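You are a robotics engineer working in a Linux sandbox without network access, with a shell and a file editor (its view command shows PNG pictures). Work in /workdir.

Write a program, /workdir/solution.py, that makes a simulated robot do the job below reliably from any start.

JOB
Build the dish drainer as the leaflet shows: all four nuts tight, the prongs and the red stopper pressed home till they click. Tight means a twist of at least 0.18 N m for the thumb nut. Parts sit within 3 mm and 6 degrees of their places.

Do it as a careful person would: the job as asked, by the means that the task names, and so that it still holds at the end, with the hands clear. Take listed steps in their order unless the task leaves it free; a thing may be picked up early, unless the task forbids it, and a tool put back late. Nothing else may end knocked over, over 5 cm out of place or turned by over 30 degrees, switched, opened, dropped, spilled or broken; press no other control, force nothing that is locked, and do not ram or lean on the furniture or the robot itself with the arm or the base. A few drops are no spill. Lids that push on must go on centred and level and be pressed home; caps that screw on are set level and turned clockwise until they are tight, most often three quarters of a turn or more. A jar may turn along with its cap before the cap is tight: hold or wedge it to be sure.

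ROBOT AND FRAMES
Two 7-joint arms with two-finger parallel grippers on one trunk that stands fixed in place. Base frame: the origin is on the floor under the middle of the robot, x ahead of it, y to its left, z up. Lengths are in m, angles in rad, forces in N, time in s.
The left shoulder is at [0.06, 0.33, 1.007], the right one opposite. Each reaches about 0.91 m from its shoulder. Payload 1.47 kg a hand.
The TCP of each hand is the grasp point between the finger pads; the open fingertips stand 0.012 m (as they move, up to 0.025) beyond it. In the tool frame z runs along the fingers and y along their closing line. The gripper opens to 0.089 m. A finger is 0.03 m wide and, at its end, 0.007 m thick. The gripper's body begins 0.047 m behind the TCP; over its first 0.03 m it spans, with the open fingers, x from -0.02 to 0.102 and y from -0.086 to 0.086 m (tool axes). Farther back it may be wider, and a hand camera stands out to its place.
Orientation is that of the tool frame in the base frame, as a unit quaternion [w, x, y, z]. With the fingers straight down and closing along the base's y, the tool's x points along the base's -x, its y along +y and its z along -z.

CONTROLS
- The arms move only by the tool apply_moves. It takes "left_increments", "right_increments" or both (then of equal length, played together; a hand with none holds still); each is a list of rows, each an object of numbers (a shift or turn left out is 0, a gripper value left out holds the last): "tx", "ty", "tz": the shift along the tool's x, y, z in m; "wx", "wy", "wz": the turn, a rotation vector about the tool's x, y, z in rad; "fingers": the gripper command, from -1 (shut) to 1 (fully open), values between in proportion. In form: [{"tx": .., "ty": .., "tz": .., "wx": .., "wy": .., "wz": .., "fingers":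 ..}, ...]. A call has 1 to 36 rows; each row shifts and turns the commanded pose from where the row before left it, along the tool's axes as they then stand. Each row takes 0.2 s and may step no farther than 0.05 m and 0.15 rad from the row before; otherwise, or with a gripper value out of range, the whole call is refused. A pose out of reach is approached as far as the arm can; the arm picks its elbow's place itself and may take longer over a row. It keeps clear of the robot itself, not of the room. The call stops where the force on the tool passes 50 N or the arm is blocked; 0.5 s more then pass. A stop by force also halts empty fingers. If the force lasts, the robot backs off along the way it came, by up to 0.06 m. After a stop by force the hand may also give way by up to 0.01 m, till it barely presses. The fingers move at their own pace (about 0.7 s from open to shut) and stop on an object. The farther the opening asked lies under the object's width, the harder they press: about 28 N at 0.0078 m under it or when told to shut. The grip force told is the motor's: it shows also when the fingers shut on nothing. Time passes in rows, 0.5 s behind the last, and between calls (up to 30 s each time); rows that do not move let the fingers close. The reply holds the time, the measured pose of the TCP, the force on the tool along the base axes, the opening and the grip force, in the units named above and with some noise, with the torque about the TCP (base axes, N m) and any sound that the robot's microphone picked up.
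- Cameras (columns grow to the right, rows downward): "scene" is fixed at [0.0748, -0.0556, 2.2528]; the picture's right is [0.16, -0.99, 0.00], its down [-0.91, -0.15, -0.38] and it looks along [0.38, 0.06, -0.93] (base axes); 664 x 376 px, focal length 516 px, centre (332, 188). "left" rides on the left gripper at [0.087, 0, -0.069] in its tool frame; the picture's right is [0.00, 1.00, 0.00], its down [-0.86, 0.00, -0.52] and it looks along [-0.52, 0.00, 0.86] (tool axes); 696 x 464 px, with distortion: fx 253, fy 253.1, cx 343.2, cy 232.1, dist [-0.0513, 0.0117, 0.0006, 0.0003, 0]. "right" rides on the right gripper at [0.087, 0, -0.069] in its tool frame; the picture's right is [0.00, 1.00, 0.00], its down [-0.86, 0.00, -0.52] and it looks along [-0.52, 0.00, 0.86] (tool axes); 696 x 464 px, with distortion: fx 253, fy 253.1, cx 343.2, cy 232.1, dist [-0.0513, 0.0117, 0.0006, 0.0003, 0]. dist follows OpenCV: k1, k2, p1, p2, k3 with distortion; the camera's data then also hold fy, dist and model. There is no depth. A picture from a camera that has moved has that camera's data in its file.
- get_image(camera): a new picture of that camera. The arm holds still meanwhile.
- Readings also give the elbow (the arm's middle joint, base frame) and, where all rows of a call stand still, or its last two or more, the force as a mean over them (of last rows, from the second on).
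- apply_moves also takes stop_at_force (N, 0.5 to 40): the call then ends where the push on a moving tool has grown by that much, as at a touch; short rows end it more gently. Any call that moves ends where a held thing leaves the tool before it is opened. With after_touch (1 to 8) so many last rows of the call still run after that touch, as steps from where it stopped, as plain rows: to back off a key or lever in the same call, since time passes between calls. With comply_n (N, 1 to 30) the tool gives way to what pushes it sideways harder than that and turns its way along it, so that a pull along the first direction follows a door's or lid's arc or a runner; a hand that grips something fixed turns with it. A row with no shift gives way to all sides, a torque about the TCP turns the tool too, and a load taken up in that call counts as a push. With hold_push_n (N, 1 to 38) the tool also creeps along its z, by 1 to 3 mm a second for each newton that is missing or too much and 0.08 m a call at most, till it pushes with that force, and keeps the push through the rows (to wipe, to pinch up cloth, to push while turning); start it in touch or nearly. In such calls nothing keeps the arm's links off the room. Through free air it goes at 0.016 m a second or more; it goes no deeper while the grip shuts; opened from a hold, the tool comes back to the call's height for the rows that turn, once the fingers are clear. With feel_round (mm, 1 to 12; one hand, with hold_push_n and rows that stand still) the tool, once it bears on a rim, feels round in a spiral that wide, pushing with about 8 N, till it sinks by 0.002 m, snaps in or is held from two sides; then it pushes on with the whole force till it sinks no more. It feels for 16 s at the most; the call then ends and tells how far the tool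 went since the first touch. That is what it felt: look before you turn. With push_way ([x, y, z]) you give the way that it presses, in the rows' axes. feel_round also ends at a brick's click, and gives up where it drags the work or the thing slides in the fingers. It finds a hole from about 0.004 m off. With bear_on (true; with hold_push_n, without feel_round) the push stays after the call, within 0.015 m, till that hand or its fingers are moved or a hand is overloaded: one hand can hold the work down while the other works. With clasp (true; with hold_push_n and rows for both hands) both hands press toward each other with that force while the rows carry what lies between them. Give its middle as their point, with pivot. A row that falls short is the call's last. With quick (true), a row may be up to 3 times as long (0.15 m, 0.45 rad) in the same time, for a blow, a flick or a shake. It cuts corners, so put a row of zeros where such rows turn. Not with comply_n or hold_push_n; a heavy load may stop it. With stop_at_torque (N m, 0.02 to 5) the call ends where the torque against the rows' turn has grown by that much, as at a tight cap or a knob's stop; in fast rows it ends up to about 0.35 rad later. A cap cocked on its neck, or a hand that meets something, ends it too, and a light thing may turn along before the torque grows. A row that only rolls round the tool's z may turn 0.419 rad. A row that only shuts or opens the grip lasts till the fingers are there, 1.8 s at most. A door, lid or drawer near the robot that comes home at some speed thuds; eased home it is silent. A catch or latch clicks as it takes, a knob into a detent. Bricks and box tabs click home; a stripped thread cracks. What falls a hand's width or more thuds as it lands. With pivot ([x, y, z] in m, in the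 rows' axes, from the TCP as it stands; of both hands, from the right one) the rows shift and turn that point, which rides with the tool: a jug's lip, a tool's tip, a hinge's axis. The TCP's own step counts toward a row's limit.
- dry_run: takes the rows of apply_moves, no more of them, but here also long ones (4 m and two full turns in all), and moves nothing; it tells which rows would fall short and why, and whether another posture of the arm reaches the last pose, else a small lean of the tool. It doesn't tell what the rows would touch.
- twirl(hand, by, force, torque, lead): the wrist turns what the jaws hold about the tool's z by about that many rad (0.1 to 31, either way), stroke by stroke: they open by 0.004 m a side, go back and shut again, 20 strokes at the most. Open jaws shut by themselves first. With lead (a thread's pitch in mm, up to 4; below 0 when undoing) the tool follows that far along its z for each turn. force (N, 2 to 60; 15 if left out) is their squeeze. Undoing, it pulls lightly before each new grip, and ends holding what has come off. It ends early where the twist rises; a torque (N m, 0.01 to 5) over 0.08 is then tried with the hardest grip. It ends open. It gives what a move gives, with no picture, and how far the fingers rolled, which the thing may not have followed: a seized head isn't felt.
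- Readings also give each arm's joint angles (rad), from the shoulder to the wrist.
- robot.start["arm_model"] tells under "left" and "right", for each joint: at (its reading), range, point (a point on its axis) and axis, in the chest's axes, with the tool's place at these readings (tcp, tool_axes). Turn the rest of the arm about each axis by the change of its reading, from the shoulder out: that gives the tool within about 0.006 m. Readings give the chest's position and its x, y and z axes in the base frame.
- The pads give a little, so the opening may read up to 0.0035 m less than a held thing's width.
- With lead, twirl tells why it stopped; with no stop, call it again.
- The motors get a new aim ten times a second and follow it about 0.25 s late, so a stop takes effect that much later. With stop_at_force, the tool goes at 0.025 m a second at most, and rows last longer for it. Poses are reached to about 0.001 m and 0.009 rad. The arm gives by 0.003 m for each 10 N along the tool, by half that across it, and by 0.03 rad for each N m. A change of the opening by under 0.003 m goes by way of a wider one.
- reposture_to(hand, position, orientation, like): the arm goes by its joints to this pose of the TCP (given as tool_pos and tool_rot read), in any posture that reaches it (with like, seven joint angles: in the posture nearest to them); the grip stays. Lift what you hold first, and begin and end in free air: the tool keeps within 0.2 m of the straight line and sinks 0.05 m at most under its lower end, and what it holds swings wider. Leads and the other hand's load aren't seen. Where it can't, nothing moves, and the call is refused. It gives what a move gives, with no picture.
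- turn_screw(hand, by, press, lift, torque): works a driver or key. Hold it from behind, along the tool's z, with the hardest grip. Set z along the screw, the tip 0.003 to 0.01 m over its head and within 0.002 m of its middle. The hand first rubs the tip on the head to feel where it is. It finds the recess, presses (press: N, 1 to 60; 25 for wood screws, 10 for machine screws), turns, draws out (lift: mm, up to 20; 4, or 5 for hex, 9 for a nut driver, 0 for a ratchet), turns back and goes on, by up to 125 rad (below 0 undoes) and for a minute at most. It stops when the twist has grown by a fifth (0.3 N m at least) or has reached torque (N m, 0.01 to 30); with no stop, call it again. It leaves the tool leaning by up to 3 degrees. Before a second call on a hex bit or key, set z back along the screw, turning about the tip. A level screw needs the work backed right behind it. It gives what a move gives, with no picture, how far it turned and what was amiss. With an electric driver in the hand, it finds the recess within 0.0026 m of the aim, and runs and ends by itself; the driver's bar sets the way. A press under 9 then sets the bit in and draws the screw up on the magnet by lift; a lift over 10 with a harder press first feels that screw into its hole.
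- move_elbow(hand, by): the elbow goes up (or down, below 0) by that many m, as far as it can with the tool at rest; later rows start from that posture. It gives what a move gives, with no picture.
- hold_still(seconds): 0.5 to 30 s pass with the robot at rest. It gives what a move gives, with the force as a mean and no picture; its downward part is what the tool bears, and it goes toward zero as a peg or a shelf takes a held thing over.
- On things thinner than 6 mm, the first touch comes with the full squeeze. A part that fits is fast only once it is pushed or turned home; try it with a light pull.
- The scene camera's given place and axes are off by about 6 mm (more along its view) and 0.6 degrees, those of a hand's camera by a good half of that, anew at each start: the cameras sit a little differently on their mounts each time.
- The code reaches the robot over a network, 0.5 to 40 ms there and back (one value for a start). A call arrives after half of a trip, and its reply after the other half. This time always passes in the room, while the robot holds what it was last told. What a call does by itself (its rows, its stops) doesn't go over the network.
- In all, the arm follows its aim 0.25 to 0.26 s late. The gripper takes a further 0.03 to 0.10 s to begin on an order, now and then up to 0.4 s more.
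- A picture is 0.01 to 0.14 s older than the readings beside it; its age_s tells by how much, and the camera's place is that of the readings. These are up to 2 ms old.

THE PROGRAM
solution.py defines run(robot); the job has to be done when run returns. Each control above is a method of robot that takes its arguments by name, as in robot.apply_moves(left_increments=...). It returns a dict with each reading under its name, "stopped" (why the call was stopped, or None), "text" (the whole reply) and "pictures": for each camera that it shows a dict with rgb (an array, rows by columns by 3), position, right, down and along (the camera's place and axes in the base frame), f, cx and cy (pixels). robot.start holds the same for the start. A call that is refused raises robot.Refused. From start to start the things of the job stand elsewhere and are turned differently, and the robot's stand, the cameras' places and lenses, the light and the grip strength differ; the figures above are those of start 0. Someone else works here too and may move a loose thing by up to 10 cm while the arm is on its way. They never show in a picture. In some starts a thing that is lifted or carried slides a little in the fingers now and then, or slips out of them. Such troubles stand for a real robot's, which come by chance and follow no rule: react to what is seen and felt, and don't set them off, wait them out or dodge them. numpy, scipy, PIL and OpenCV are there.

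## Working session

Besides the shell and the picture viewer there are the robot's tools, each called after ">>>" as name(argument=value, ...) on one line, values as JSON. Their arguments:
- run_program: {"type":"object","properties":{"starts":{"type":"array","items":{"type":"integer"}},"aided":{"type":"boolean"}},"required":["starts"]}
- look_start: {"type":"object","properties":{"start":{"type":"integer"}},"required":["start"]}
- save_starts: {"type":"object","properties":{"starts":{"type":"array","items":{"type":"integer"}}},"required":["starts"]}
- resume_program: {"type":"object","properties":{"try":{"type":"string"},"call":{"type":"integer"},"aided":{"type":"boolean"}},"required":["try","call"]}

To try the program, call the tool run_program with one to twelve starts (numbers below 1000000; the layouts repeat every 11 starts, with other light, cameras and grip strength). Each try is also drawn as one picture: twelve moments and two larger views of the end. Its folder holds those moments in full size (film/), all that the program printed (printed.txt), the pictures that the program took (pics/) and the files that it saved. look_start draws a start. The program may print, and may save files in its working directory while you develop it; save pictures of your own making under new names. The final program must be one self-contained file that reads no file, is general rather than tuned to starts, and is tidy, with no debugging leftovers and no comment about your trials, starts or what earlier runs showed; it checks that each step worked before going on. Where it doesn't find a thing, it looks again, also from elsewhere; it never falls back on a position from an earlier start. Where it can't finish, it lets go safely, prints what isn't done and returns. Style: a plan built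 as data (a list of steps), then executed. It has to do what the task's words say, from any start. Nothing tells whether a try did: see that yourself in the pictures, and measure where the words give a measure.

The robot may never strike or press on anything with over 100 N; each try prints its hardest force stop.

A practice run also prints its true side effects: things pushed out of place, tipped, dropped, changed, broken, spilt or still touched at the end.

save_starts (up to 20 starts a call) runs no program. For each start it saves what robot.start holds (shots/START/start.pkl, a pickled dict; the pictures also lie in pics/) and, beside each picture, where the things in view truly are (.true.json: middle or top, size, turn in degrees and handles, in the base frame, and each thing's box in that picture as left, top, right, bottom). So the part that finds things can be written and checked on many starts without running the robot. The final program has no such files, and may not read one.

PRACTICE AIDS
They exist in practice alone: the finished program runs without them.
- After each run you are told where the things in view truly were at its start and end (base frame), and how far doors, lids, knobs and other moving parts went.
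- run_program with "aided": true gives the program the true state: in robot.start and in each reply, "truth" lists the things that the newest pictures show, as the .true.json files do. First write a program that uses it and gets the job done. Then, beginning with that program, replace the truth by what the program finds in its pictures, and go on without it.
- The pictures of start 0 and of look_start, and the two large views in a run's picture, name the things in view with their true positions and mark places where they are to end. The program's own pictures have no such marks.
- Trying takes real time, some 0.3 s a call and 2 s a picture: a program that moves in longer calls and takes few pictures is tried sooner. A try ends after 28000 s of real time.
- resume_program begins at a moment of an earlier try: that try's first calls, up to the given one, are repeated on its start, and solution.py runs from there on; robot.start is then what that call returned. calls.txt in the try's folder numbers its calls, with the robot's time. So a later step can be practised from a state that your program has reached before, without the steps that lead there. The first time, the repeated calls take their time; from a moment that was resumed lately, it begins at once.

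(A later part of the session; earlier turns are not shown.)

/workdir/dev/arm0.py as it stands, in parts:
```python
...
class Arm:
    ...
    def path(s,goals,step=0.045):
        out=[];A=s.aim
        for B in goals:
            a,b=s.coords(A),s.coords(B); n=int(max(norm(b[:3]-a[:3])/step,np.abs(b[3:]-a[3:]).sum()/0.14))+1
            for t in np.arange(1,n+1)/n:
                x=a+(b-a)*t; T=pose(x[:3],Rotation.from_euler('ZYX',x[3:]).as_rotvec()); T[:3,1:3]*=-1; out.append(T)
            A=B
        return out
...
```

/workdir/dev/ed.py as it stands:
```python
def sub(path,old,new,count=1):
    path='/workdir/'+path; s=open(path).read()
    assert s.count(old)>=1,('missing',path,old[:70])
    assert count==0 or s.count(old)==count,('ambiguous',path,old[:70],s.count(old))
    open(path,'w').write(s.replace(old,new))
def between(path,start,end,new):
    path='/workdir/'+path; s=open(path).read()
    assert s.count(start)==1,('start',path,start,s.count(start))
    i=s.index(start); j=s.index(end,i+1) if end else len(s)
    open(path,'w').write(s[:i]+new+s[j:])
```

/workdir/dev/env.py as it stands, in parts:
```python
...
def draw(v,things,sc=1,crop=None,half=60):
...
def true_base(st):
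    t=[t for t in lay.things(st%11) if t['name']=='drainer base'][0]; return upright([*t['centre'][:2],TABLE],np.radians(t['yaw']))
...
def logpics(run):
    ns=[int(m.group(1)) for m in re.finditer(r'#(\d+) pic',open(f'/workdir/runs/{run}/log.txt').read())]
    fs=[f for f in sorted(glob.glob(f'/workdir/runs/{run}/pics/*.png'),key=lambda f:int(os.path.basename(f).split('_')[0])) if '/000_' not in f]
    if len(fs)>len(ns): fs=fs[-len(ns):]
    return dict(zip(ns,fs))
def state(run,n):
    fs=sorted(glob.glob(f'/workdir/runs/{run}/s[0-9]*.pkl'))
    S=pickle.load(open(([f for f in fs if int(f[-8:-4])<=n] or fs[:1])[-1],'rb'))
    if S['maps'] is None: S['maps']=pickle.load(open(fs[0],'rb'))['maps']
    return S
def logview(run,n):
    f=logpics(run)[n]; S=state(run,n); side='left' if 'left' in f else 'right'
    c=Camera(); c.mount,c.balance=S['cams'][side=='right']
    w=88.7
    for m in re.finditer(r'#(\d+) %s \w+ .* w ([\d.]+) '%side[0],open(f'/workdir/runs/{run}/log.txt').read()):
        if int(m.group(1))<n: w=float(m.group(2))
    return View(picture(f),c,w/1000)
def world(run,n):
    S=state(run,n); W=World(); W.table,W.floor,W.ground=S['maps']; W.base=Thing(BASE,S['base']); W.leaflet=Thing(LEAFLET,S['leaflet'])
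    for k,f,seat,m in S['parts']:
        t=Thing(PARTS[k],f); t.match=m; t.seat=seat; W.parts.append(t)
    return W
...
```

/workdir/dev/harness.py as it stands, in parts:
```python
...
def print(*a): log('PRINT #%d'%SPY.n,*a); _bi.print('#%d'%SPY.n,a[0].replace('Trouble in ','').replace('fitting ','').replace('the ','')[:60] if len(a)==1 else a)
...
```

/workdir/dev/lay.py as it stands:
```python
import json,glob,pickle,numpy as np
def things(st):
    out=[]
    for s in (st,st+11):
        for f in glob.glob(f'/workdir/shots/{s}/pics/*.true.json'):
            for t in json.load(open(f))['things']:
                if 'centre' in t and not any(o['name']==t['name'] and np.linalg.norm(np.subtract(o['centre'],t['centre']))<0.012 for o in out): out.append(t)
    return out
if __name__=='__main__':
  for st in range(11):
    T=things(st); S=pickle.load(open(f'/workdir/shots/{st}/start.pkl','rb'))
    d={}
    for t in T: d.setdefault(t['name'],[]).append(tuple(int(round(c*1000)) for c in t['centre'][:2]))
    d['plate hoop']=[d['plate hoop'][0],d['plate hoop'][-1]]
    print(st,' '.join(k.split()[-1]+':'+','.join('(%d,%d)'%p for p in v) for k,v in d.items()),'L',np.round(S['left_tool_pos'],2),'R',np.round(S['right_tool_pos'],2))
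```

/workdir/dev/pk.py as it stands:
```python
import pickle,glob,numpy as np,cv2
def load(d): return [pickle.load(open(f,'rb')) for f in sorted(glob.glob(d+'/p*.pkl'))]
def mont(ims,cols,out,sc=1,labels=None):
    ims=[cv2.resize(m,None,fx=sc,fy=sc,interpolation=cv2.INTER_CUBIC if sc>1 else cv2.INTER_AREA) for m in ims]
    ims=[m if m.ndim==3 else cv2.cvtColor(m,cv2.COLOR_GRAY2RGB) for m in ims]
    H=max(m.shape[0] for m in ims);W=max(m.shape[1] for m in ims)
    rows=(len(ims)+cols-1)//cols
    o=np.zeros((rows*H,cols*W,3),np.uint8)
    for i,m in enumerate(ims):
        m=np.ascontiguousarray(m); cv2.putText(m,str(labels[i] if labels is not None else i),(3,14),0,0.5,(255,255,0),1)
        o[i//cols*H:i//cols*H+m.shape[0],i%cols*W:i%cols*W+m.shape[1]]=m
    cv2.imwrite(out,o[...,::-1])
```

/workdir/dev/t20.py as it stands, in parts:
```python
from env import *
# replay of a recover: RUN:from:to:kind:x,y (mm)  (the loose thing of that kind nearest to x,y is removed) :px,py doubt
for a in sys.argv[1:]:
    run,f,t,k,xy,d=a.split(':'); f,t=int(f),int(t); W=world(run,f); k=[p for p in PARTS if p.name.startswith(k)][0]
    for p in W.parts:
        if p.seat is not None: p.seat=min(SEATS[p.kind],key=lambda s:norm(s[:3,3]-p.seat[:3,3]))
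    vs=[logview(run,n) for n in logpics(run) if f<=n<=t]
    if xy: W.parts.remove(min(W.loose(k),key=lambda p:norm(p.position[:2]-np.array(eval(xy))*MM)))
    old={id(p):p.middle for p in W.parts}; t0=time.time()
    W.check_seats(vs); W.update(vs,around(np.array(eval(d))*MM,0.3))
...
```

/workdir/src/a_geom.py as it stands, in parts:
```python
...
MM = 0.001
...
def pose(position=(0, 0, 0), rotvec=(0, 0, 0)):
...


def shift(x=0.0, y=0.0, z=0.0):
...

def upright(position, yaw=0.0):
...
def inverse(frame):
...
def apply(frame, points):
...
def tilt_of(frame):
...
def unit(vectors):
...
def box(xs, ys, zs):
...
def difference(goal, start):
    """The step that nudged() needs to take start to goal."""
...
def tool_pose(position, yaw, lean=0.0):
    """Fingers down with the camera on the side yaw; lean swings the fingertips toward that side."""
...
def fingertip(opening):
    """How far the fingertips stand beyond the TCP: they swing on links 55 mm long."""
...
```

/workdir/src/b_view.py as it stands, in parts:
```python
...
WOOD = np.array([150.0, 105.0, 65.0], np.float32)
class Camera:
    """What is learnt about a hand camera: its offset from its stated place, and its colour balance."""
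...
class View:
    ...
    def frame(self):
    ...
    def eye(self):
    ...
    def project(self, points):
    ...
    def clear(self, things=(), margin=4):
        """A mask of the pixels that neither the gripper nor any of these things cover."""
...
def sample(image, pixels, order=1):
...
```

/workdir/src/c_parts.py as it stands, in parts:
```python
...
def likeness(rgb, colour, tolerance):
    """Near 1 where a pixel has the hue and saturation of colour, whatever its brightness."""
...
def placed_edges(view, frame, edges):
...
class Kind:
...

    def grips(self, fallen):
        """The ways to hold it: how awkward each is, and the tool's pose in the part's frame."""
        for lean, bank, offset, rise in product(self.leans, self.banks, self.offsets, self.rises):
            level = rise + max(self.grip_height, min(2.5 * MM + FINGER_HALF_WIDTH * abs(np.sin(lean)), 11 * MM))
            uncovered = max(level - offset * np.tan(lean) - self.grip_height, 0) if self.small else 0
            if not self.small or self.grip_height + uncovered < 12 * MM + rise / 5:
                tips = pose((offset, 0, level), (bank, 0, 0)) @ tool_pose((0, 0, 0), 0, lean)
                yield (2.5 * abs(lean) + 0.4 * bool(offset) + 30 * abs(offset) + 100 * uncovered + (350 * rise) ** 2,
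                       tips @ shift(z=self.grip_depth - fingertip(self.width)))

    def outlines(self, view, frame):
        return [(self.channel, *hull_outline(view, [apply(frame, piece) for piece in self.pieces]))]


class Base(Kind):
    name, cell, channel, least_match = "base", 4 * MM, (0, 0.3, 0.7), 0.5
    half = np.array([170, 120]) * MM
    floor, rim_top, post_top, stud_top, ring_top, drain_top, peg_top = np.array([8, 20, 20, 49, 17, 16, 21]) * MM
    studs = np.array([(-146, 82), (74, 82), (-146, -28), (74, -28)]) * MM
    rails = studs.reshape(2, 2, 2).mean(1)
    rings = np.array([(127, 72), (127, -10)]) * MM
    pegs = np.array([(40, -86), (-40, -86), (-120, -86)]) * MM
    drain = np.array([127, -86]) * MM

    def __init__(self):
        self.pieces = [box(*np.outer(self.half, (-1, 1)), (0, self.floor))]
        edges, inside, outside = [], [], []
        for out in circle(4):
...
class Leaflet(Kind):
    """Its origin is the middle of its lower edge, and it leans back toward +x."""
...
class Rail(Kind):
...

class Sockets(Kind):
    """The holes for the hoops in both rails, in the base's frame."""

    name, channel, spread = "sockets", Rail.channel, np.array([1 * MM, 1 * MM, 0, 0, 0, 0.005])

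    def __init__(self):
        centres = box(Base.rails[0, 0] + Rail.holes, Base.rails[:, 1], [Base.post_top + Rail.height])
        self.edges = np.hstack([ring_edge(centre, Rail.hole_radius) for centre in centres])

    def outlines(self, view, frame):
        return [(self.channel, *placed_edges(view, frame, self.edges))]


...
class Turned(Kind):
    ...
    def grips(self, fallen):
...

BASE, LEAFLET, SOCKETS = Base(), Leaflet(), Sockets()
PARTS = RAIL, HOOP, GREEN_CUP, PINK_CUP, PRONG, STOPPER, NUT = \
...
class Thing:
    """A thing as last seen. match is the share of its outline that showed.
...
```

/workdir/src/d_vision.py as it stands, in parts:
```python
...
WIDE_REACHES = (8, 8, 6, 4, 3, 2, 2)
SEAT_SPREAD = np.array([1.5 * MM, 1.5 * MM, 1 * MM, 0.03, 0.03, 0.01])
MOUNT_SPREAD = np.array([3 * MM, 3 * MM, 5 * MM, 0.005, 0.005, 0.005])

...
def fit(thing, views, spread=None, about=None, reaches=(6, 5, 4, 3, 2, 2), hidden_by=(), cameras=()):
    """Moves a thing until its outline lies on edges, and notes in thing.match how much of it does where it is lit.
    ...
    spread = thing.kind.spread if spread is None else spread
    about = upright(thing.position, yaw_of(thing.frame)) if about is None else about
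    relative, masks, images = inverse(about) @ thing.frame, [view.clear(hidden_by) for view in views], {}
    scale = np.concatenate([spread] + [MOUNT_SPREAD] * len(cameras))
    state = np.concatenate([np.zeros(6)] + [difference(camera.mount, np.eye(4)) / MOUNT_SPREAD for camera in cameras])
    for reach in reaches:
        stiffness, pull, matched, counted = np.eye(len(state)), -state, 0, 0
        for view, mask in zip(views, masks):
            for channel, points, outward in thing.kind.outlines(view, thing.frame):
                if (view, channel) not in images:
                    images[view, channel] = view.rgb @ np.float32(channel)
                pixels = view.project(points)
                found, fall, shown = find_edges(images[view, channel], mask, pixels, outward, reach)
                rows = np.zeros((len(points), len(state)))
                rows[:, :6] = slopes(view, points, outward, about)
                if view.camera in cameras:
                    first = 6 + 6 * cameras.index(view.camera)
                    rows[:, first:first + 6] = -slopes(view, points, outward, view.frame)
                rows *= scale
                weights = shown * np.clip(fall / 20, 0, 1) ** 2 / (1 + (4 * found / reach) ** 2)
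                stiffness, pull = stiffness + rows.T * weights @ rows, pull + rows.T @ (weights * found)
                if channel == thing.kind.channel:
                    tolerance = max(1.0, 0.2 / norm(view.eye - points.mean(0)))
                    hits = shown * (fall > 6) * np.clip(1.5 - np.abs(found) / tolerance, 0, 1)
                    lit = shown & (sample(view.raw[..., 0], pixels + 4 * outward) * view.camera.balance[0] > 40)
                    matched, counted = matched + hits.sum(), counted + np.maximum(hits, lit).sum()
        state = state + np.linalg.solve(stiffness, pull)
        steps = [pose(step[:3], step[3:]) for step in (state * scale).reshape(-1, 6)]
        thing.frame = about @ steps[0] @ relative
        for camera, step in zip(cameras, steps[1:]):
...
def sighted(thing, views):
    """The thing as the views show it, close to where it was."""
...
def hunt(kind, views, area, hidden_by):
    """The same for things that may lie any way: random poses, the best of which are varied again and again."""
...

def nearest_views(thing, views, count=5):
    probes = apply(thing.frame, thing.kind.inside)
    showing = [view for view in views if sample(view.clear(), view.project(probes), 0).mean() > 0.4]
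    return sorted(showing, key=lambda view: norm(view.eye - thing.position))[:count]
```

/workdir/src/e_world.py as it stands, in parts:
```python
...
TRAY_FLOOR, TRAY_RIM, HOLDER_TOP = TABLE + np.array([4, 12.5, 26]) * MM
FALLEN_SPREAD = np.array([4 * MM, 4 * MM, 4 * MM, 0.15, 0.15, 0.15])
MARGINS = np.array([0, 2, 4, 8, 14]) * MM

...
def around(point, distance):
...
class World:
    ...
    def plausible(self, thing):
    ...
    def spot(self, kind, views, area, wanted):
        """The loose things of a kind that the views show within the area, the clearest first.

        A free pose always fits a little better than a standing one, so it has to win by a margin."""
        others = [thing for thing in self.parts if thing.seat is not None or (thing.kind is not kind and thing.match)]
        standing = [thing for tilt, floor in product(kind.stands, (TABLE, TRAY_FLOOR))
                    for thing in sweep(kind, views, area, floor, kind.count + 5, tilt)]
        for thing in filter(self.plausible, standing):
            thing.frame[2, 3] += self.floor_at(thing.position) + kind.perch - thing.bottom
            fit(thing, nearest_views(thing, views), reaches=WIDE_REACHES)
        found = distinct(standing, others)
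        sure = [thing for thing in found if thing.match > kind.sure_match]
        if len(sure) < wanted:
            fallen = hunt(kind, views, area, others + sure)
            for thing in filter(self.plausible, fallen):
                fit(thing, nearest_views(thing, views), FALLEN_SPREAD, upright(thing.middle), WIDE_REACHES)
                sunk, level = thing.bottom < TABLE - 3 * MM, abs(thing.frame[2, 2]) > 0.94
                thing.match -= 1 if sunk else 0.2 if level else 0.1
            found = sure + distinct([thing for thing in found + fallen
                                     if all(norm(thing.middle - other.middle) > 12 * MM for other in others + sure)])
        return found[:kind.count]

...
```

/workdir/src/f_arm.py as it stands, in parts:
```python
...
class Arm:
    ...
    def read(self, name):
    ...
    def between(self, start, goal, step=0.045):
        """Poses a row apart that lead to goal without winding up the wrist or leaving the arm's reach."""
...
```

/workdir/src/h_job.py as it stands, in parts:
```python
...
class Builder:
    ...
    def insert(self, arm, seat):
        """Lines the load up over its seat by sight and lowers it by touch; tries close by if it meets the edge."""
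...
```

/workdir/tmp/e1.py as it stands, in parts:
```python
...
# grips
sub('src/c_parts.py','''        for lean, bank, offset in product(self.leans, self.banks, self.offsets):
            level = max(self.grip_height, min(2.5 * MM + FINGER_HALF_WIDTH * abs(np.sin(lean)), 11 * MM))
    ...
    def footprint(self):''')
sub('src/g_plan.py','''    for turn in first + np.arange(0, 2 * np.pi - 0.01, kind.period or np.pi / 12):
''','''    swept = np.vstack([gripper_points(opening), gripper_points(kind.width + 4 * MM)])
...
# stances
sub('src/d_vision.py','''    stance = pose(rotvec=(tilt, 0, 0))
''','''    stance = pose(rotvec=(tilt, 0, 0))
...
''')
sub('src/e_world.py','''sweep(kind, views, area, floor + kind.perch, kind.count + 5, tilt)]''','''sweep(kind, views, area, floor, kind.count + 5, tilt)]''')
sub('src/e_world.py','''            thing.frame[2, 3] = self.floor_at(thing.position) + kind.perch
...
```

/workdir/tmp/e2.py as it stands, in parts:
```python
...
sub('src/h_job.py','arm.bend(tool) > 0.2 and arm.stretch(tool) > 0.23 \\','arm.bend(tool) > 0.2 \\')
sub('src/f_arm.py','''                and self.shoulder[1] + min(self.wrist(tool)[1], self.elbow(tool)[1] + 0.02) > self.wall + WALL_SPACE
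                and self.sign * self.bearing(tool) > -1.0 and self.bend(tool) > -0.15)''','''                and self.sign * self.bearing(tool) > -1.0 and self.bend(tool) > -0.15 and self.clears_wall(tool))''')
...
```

View /workdir/tmp/m.png

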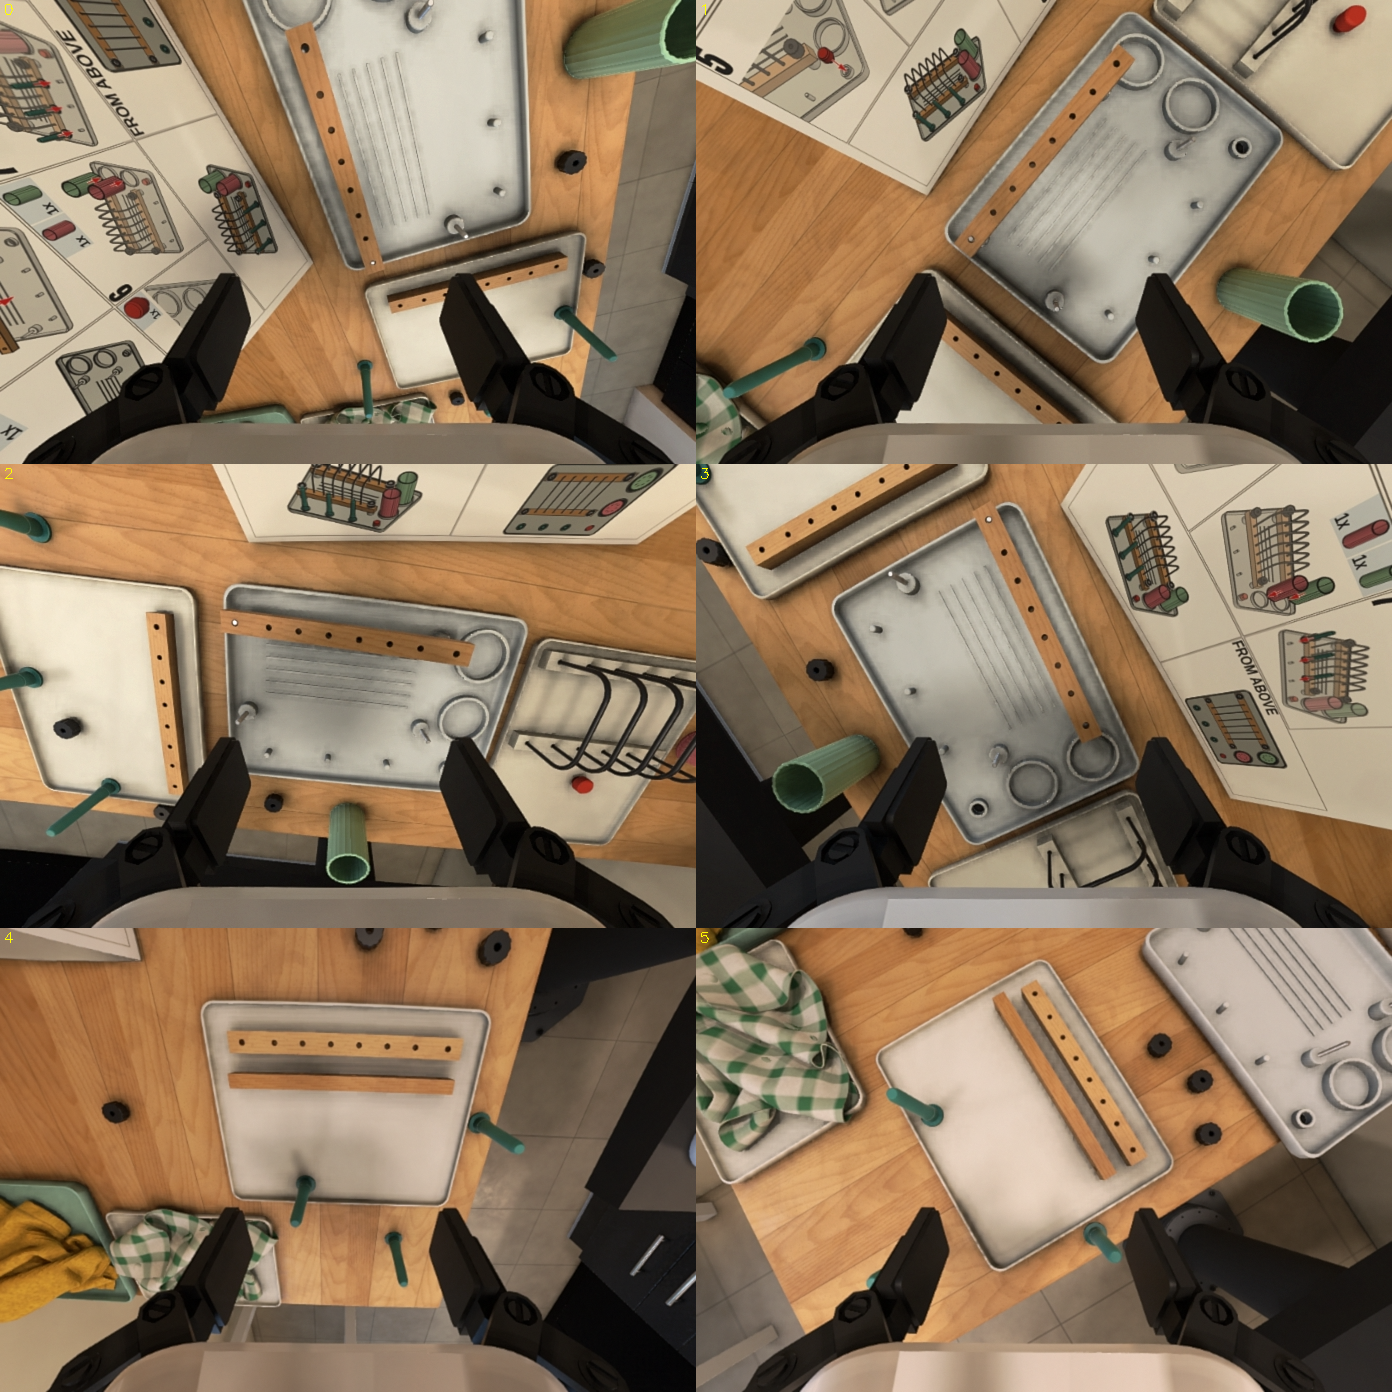

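```bash
cd /workdir; python - <<'E'
import sys; sys.path.insert(0,'dev')
from ed import *
c='src/c_parts.py'; d='src/d_vision.py'; e='src/e_world.py'; g='src/g_plan.py'; f='src/f_arm.py'
between(c,'''    def outlines(self, view, frame):
        return [(self.channel, *placed_edges(view, frame, self.edges)),
                ((0.7''','class Sockets','''    def grips(self, fallen):
        if not fallen:
            return super().grips(fallen)
        edge = pose((0, -3 * MM, self.height / 2), (np.pi / 2, 0, 0))
        return [(2.5 * abs(lean), edge @ tool_pose((0, 0, 0), yaw, lean) @ shift(z=-fingertip(self.height)))
                for yaw in (0, np.pi) for lean in self.leans[:5]]

    def outlines(self, view, frame):
        holes = [(self.channel, *placed_edges(view, frame, self.edges))] if frame[2, 2] > 0.7 else []
        return holes + BAR.outlines(view, frame)


class Bar(Kind):
    """A rail's body, which shows against anything pale however the rail lies."""

    name, channel, falls = "bar", (0.7, 0, -1), (0.0,)

    def __init__(self):
        self.pieces = Rail().pieces
        self.inside = box(np.linspace(-118, 118, 9), [0], [8]) * MM
        self.outside = np.vstack([box((-90, 0, 90), (-24, 24), [8]), box((-137, 137), [0], [8])]) * MM

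    def evidence(self, rgb):
        return cv2.morphologyEx(likeness(rgb, WOOD, 0.3), cv2.MORPH_TOPHAT, np.ones((51, 51), np.uint8))


''')
sub(c,'BASE, LEAFLET, SOCKETS = Base(), Leaflet(), Sockets()','BASE, LEAFLET, BAR, SOCKETS = Base(), Leaflet(), Bar(), Sockets()')
sub(d,'''            for channel, points, outward in thing.kind.outlines(view, thing.frame):
''','''            outlines = thing.kind.outlines(view, thing.frame)
            for channel, points, outward in outlines:
''')
sub(d,'if channel == thing.kind.channel:','if channel == outlines[0][0]:')
sub(d,'''def nearest_views(''','''def hunt_rails(views, area, hidden_by):
    """The same for rails, going by their bodies; each gets its holes on the wide face that looks the more dotted."""
    def rolled(kind, thing, angle):
        middle = shift(z=RAIL.height / 2)
        return Thing(kind, thing.frame @ middle @ pose(rotvec=(angle, 0, 0)) @ inverse(middle), thing.score)

    def dots(rail):
        contrasts = [0.0]
        for view in nearest_views(rail, views, 8):
            if unit(view.eye - rail.middle) @ rail.frame[:3, 2] > 0.3:
                image = RAIL.evidence(view.rgb) * view.clear()
                holes, wood = (sample(image, view.project(apply(rail.frame, probes))) for probes in (RAIL.inside, RAIL.outside))
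                contrasts.append(np.median(holes) - np.median(wood) - 0.1)
        return sum(contrasts)

    rails = []
    for guess in hunt(BAR, views, area, hidden_by)[:6]:
        bar = max((fit(rolled(BAR, guess, angle), nearest_views(guess, views, 8), FALLEN_SPREAD, upright(guess.middle), WIDE_REACHES)
                   for angle in (0, np.pi / 2)), key=lambda option: option.match)
        rails.append(max((rolled(RAIL, bar, angle) for angle in (0, np.pi)), key=dots))
        #DBG
    return rails


def nearest_views(''')
sub(e,'FALLEN_SPREAD = np.array([4 * MM, 4 * MM, 4 * MM, 0.15, 0.15, 0.15])\n','')
sub(d,'MOUNT_SPREAD = np','FALLEN_SPREAD = np.array([4 * MM, 4 * MM, 4 * MM, 0.15, 0.15, 0.15])\nMOUNT_SPREAD = np')
sub(e,'''            fallen = hunt(kind, views, area, others + sure)
''','''            fallen = hunt(kind, views, area, others + sure)
            fallen += hunt_rails(views, area, others + sure) if kind is RAIL else []
''')
sub(d,'#DBG',"print('DBG',guess.middle*1000,guess.score,bar.middle*1000,bar.match,np.degrees(tilt_of(rails[-1].frame)),[dots(rolled(RAIL,bar,a)) for a in (0,np.pi)])")
E
cd dev; python t20.py 019_start195:297:325:rail::670,89 019_start195:475:503:rail::670,89 014_start132:56:70:rail:560,330:560,300; grep "spot\|SEEN\|PRINT\|pick_up" ../runs/014_start132/log.txt | cut -c1-200 | head -14
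```

```text
DBG [669.23  86.3  794.82] 0.5929566 [672.35  90.11 789.04] 0.6239321039367923 6.153214297699784 [np.float32(6.796292), 0.0]
DBG [672.28  87.94 773.38] 0.56407535 [672.21  90.58 788.6 ] 0.6214590190060165 7.778574103555375 [np.float32(6.8641143), 0.0]
DBG [668.3   94.65 788.85] 0.55634373 [672.24  90.14 789.03] 0.632410909729255 9.644008908160215 [np.float32(6.7031164), 0.0]
DBG [669.88 116.59 786.3 ] 0.53949255 [672.28 110.96 787.45] 0.5500496781635577 173.91715548312453 [np.float32(-0.83929205), 0.0]
DBG [568.49 253.32 743.83] 0.53492147 [568.91 251.81 743.26] 0.45697519631015654 104.69781032221397 [np.float32(-0.76205105), 0.0]
DBG [670.83  95.08 806.98] 0.5303058 [671.18  90.26 800.02] 0.33197453423944645 1.8095738589819028 [np.float32(1.3298768), 0.0]
019_start195:297:325:rail::670,89 8 views 8s 18 parts
    rail [543.93 356.7  760.  ] T0 yaw 0 m0.00 
DBG [645.81  87.16 742.24] 0.5916329 [649.81  92.52 762.48] 0.43397517501122274 2.9304203855723006 [np.float32(6.1538353), 0.0]
DBG [559.24 257.21 743.45] 0.5648816 [554.83 260.39 739.31] 0.41049460839748997 60.264726629373534 [np.float32(-0.14550054), 0.0]
DBG [650.88 101.29 757.27] 0.56082237 [649.29  93.19 763.95] 0.4778724370506412 8.280448224096967 [np.float32(5.7494297), 0.0]
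DBG [672.25 115.22 785.83] 0.53645515 [674.57 118.05 781.63] 0.5947365750285383 14.67461123130405 [np.float32(6.8731403), 0.0]
DBG [649.77  84.92 774.79] 0.5145016 [650.11  91.34 768.23] 0.3398635128134261 18.641363906749152 [np.float32(1.1701906), 0.0]
DBG [648.53  98.28 754.13] 0.5130117 [648.93  93.59 761.29] 0.408704320115558 15.478262655886377 [np.float32(3.8437438), 0.0]
019_start195:475:503:rail::670,89 8 views 10s 17 parts
    rail [543.84 302.59 760.  ] T0 yaw 0 m0.00 
DBG [592.16 289.64 752.2 ] 0.5544947 [597.41 290.16 755.05] 0.937801088633717 90.04897942093285 [np.float32(0.07261547), 0.0]
DBG [599.71 288.02 765.82] 0.5355207 [597.42 290.18 755.14] 0.9374249656006909 90.01864568589784 [np.float32(0.069112144), 0.0]
DBG [430.22 253.63 766.71] 0.46352512 [426.23 260.23 758.2 ] 0.17617899097314013 123.39069724154216 [np.float32(-0.73707134), 0.0]
DBG [596.34 290.03 763.01] 0.45841026 [597.44 290.16 755.08] 0.9377709832927665 89.88452379511224 [0.0, np.float32(0.071534954)]
DBG [435.11 243.89 781.42] 0.45174718 [429.25 243.71 761.13] 0.08722605317147361 118.28926464756042 [0.0, np.float32(-0.86492217)]
DBG [414.66 198.03 743.14] 0.44781464 [420.27 195.66 751.53] 0.32135220493209393 106.05477563133945 [0.0, np.float32(-0.6124098)]
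014_start132:56:70:rail:560,330:560,300 7 views 9s 18 parts
    rail [597.35 282.27 755.33] T90 yaw 0 m0.83 
  spot rail [594.8 305.7 742. ] s0.61 m0.76 [595.1 253.  742. ] s0.59 m0.71
  spot rail [594.9 306.  744. ] s0.61 m0.99 [595.1 251.1 744. ] s0.59 m0.99
  spot hoop [ 670.3 -220.1  747. ] s0.68 m0.90 [ 670.3 -372.3  747. ] s0.68 m0.88 [ 670.4 -409.8  747. ] s0.66 m0.86 [ 670.5 -258.2  747. ] s0.67 m0.83 [ 670.3 -334.   747. ] s0.63 m0.86 [ 670.6 -296.
  spot green cup [ 538.5 -286.4  744. ] s0.48 m0.78
  spot pink cup [ 690.1 -469.1  740. ] s0.57 m0.85
  spot prong [420.5 335.8 740. ] s0.73 m0.94 [643.7 433.3 744. ] s0.69 m0.99 [506.9 532.7 740. ] s0.67 m1.00
  spot stopper [ 397.8 -374.7  740. ] s0.75 m0.89
  spot nut [453.4 158.2 740. ] s0.76 m0.78 [512.5 131.8 740. ] s0.71 m0.82 [575.4 150.5 740. ] s0.67 m0.80 [883.9 334.2 740. ] s0.69 m0.74
> pick_up ('rail', 'left', array([594.9, 306. , 744. ]), 'cost 0.6 lean 0.00')
  spot rail [594.7 305.7 744. ] s0.75 m0.98 [594.7 250.5 744. ] s0.56 m0.99
  spot prong [643.3 433.6 744. ] s0.77 m0.89
PRINT #54 fitting rail 1 of 2: the left arm fell short: stopped in row 7 (left hand): the held thing left the tool; the commanded pose is now the measured one
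  spot rail [594.6 250.3 744. ] s0.69 m0.96
  spot prong [643.5 433.3 744. ] s0.76 m0.94 [419.5 335.5 740. ] s0.72 m0.98 [506.5 533.  740. ] s0.75 m0.94
```

```bash
cd /workdir/dev; python - <<'E' 2>&1 | grep -v DBG
from env import *
run='019_start195'
for f,t in ((297,325),(475,503)):
    W=world(run,f); vs=[logview(run,n) for n in logpics(run) if f<=n<=t]
    print([ (unit(v.eye-np.array([.67,.09,.76]))).round(2) for v in vs])
    rs=hunt_rails(vs,around(np.array([.67,.09]),.3),[])
    for r in rs:
        fit(r,nearest_views(r,vs),FALLEN_SPREAD,upright(r.middle),WIDE_REACHES); print(r.middle*1000,r.match,np.degrees(tilt_of(r.frame)),W.plausible(r),[round(sighted(r,[v]).match,2) for v in vs])
    r=max(rs,key=lambda r:r.match)
mont([draw(v,[r],2,r.middle,150) for v in vs[:6]],3,'/workdir/tmp/m.png')
E
```

```text
[array([-0.03, -0.19,  0.98]), array([-0.16,  0.22,  0.96]), array([0.1 , 0.02, 0.99]), array([-0.05, -0.11,  0.99]), array([-0.14,  0.57,  0.81]), array([0.39, 0.3 , 0.87]), array([ 0.18, -0.34,  0.92]), array([-0.48, -0.33,  0.81])]
[671.66  91.16 796.69] 0.669451263899828 5.9942668438766455 True [np.float64(0.89), np.float64(0.92), np.float64(0.92), np.float64(0.92), np.float64(0.77), np.float64(0.94), np.float64(0.92), np.float64(0.96)]
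[671.68  91.15 796.69] 0.6681874256283057 5.925168760730309 True [np.float64(0.89), np.float64(0.92), np.float64(0.92), np.float64(0.92), np.float64(0.77), np.float64(0.94), np.float64(0.92), np.float64(0.96)]
[544.29 301.15 761.01] 0.939923527184521 0.42305882530389877 True [np.float64(0.99), np.float64(1.0), np.float64(1.0), np.float64(1.0), np.float64(0.0), np.float64(0.98), np.float64(1.0), np.float64(0.98)]
[544.29 301.15 761.01] 0.9399294178156803 0.42674003202189825 True [np.float64(0.99), np.float64(1.0), np.float64(1.0), np.float64(1.0), np.float64(0.0), np.float64(0.98), np.float64(1.0), np.float64(0.98)]
[672.92 106.87 779.75] 0.5561262993557138 173.13748044394868 True [np.float64(0.84), np.float64(0.86), np.float64(0.83), np.float64(0.86), np.float64(0.96), np.float64(0.83), np.float64(0.85), np.float64(0.5)]
[671.68  91.15 796.7 ] 0.6687582172647523 5.914699073974568 True [np.float64(0.88), np.float64(0.92), np.float64(0.92), np.float64(0.92), np.float64(0.77), np.float64(0.94), np.float64(0.92), np.float64(0.96)]
[array([-0.04, -0.19,  0.98]), array([-0.16,  0.22,  0.96]), array([0.1 , 0.02, 1.  ]), array([-0.05, -0.11,  0.99]), array([-0.15,  0.56,  0.81]), array([0.39, 0.3 , 0.87]), array([ 0.18, -0.34,  0.92]), array([-0.47, -0.33,  0.82])]
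[648.92  92.47 770.85] 0.6012581823125533 3.185847017658193 True [np.float64(0.8), np.float64(0.83), np.float64(0.82), np.float64(0.79), np.float64(0.79), np.float64(0.64), np.float64(0.7), np.float64(0.83)]
[648.91  92.46 770.78] 0.6014841928558562 3.1659560031973184 True [np.float64(0.8), np.float64(0.84), np.float64(0.82), np.float64(0.8), np.float64(0.79), np.float64(0.64), np.float64(0.7), np.float64(0.82)]
[648.82  92.35 771.12] 0.583454501355625 3.4136221647048255 True [np.float64(0.8), np.float64(0.83), np.float64(0.83), np.float64(0.79), np.float64(0.79), np.float64(0.64), np.float64(0.69), np.float64(0.84)]
[675.23 116.58 789.38] 0.7113035568234014 11.899377421032046 True [np.float64(1.0), np.float64(1.0), np.float64(0.99), np.float64(1.0), np.float64(0.98), np.float64(0.97), np.float64(0.94), np.float64(1.0)]
[558.71 244.71 743.7 ] 0.5534778572072162 149.75916684490267 True [np.float64(0.4), np.float64(0.44), np.float64(0.42), np.float64(0.42), np.float64(0.0), np.float64(0.38), np.float64(0.78), np.float64(0.82)]
[664.85 118.03 755.35] 0.17750491855555808 116.45193957922365 True [np.float64(0.28), np.float64(0.17), np.float64(0.6), np.float64(0.37), np.float64(0.16), np.float64(0.12), np.float64(0.39), np.float64(0.16)]
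```

View /workdir/tmp/m.png

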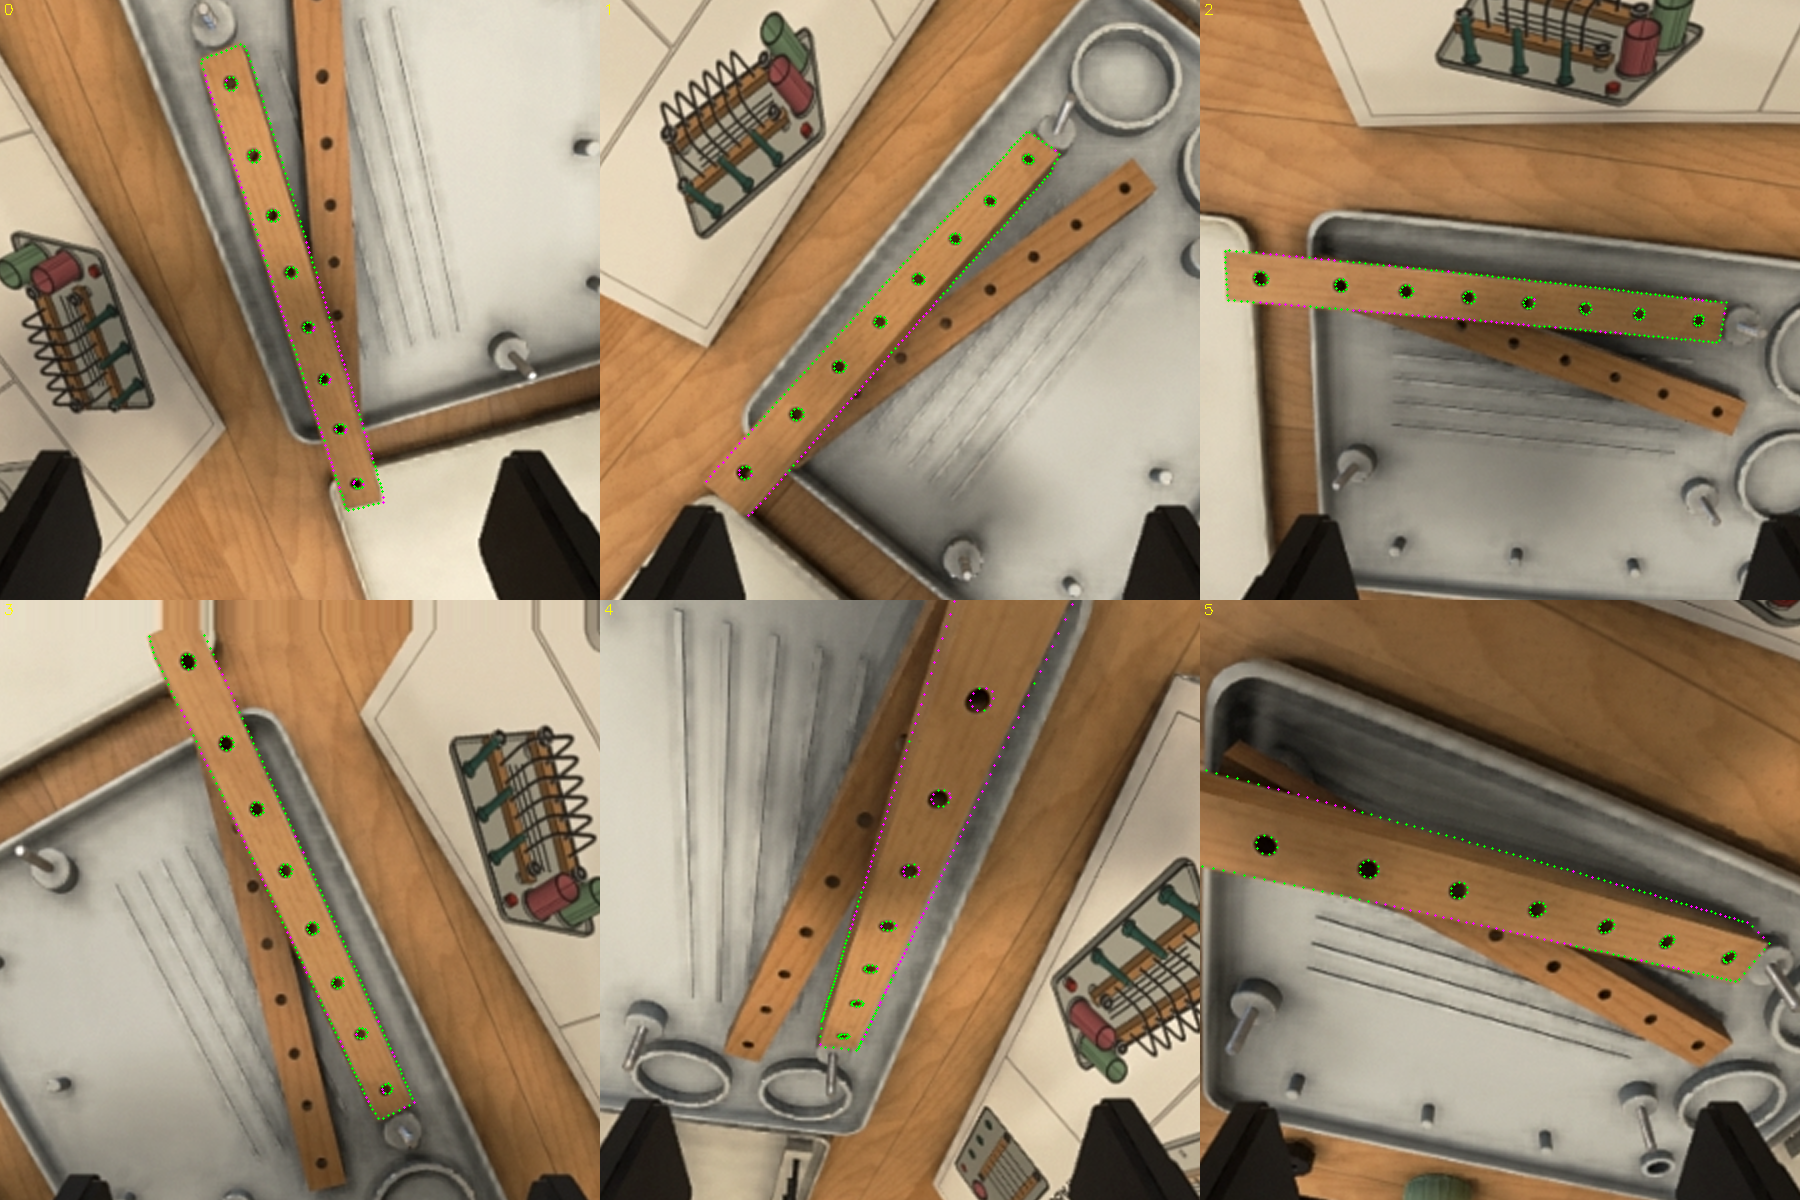

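```bash
cd /workdir; python - <<'E'
import sys,re; sys.path.insert(0,'dev')
from ed import *
e='src/e_world.py'
sub(e,'thing.match -= 1 if sunk else 0.2 if level else 0.1','thing.match -= 1 if sunk else 0.04 if kind is RAIL and not thing.fallen else 0.2 if level else 0.1')
s=open('src/d_vision.py').read(); open('src/d_vision.py','w').write(re.sub(r" *print\('DBG'.*\n","",s))
E
cd dev; python - <<'E' 2>&1 | grep -v DBG
from env import *
run='019_start195'
S=state(run,0); print([difference(m,np.eye(4))*1000 for m,b in S['cams']],S['base'][:3,3]*1000, true_base(195)[:3,3]*1000)
ns=sorted(logpics(run)); print(ns[:30])
def cal(ns,spread=None):
    cams={h:Camera() for h in 'lr'}
    for h,(m,b) in zip('lr',S['cams']): cams[h].mount,cams[h].balance=m,b
    vs=[]
    for n in ns:
        v=logview(run,n); v.camera=cams['l' if 'left' in logpics(run)[n] else 'r']; vs.append(v)
    b=fit(Thing(BASE,S['base']),vs,spread,reaches=WIDE_REACHES+(2,2,2),cameras=list(cams.values()))
    print(b.position*1000,'%.2f'%b.match,[difference(c.mount,np.eye(4))*1000 for c in cams.values()],[round(float(fit(Thing(BASE,b.frame),[v],BASE.spread*0.001,reaches=(2,)).match),2) for v in vs])
cal(ns[:16])
cal(ns[:16],np.array([4*MM,4*MM,4*MM,.01,.01,.05]))
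cal(ns[:16]+[n for n in ns if 297<=n<=325])
cal([n for n in ns if 297<=n<=325])
cal(ns[:20])
E
sed -n 1,12p ../runs/019_start195/log.txt | cut -c1-150; grep "fit find_base\|fit survey" ../runs/019_*/log.txt | cut -c1-150 | grep survey | grep base
```

```text
[array([-3.16,  4.49,  1.28,  6.15,  5.57,  0.31]), array([-3.77,  3.94, -6.63, -4.41, 11.62,  6.52])] [592.9   53.01 740.  ] [593.  51. 740.]
[6, 11, 15, 19, 24, 29, 33, 37, 40, 43, 46, 49, 56, 59, 62, 65, 68, 70, 80, 82, 89, 96, 103, 110, 117, 124, 131, 138, 145, 152]
[592.89  53.   740.  ] 0.89 [array([-3.15,  4.47,  1.27,  6.08,  5.57,  0.31]), array([-3.77,  3.95, -6.64, -4.44, 11.6 ,  6.54])] [0.86, 0.79, 0.85, 0.97, 0.9, 0.62, 0.9, 0.97, 0.67, 0.97, 0.96, 0.91, 0.85, 0.97, 0.95, 0.82]
[592.91  53.05 740.44] 0.89 [array([-3.25,  4.67,  0.86,  6.43,  5.82,  0.28]), array([-3.75,  4.12, -7.08, -4.18, 11.55,  6.56])] [0.87, 0.8, 0.85, 0.96, 0.91, 0.63, 0.91, 0.97, 0.69, 0.96, 0.96, 0.92, 0.82, 0.98, 0.97, 0.79]
[592.81  52.93 740.  ] 0.85 [array([-1.85,  3.54,  1.26,  3.22,  2.48, -1.  ]), array([-3.76,  4.05, -6.62, -4.34, 11.68,  6.49])] [0.46, 0.82, 0.92, 0.99, 0.9, 0.61, 0.9, 0.96, 0.62, 0.96, 0.96, 0.9, 0.83, 0.98, 0.97, 0.92, 0.88, 0.95, 0.91, 0.87, 0.7, 0.73, 0.77, 0.46]
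[593.02  52.01 740.  ] 0.85 [array([-0.83,  3.73,  1.6 ,  3.42,  2.1 , -7.73]), array([0., 0., 0., 0., 0., 0.])] [0.91, 0.92, 0.93, 0.92, 0.79, 0.78, 0.85, 0.63]
[592.93  53.03 740.  ] 0.87 [array([-3.5 ,  4.15,  1.69,  5.79,  6.31,  0.61]), array([-3.74,  3.89, -6.65, -4.46, 11.53,  6.47])] [0.84, 0.75, 0.86, 0.93, 0.91, 0.63, 0.9, 0.98, 0.69, 0.97, 0.96, 0.92, 0.79, 0.94, 0.96, 0.79, 0.78, 0.55, 0.8, 0.3]
> recover
   #1 l apply 2 t 0.9 [ 407.8  216.4 1040.4] F [0.1, 0.4, 0.6] Tz 0.03 w 89.0 0.0 j [ 0.6 -0.3 -0.1 -2.7]   
   #2 l apply 22 t 5.9 [ 380.7  370.  1041.1] F [-0.2, 0.9, 0.7] Tz 0.01 w 89.0 0.1 j [-0.1 -0.1 -0.  -0.4]   
   #3 r apply 2 t 6.8 [ 437.2 -150.9 1040. ] F [-0.4, -0.8, -0.5] Tz 0.0 w 88.7 0.0 j [ 1.4 -0.9 -0.3 -2.5]   
   #4 r apply 22 t 11.7 [ 379.6 -370.7 1040.2] F [-1.0, -0.3, 0.0] Tz 0.01 w 88.7 0.3 j [ 0.5 -0.5 -0.3 -0.1]   
> look_over_table
   #5 l apply 6 t 13.4 [ 380.4  360.  1070.2] F [0.9, -0.8, -0.2] Tz 0.0 w 89.0 0.0 j [-0.1 -0.   0.  -0.1]   
   #6 pic left
   #7 l apply 4 t 14.8 [ 408.6  355.8 1070.3] F [0.3, 0.5, 0.6] Tz -0.02 w 89.0 0.1 j [-0.2  0.1  0.   0.2]   
   #8 l apply 7 t 16.7 [ 464.3  347.9 1069.9] F [0.7, 0.5, 0.9] Tz -0.02 w 89.0 0.1 j [-0.4  0.4 -0.1  0.9]   
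   #9 l repos 0 t 18.0 [ 464.4  348.3 1069.2] F [0.4, -0.1, -0.7] Tz 0.0 w 89.0 0.0 j [ 0.1  0.  -0.3  1.1] {'position': [0.4643, 0.3479, 1.0699], 'or
   #10 l apply 7 t 19.9 [ 520.2  339.8 1070.7] F [-0.1, -0.6, 0.8] Tz -0.02 w 89.0 0.1 j [-0.   0.2 -0.4  1.8]   
../runs/019_start188/log.txt:  fit survey base m0.95 [-0.3 -0.1  0.   0.   0.  -0.2] [698.8 -97.6 740. ]
../runs/019_start189/log.txt:  fit survey base m0.95 [-0.2 -0.2  0.   0.   0.  -0.7] [533.9  56.7 740. ]
../runs/019_start190/log.txt:  fit survey base m0.94 [0.1 0.2 0.  0.  0.  0.1] [483.9  -1.7 740. ]
../runs/019_start191/log.txt:  fit survey base m0.95 [-0.4 -0.4  0.   0.   0.   0.1] [681.8  21.1 740. ]
../runs/019_start192/log.txt:  fit survey base m0.90 [-0.2  0.3  0.   0.   0.   0.5] [561.8  59.  740. ]
../runs/019_start193/log.txt:  fit survey base m0.92 [-0.2 -0.2  0.   0.   0.   0.2] [635.  -38.2 740. ]
../runs/019_start194/log.txt:  fit survey base m0.93 [-0.  -0.1  0.   0.   0.  -0.8] [448.3  62.3 740. ]
../runs/019_start195/log.txt:  fit survey base m0.89 [-0.1 -0.4  0.   0.   0.   0.8] [592.9  53.  740. ]
../runs/019_start196/log.txt:  fit survey base m0.90 [-0.5 -0.2  0.   0.   0.   0.7] [678.4  55.3 740. ]
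../runs/019_start197/log.txt:  fit survey base m0.96 [-0.2  0.1  0.   0.   0.   0.4] [647.6   0.6 740. ]
../runs/019_start198/log.txt:  fit survey base m0.94 [-0.3  0.1  0.   0.   0.   0.4] [584.6 -35.9 740. ]
```

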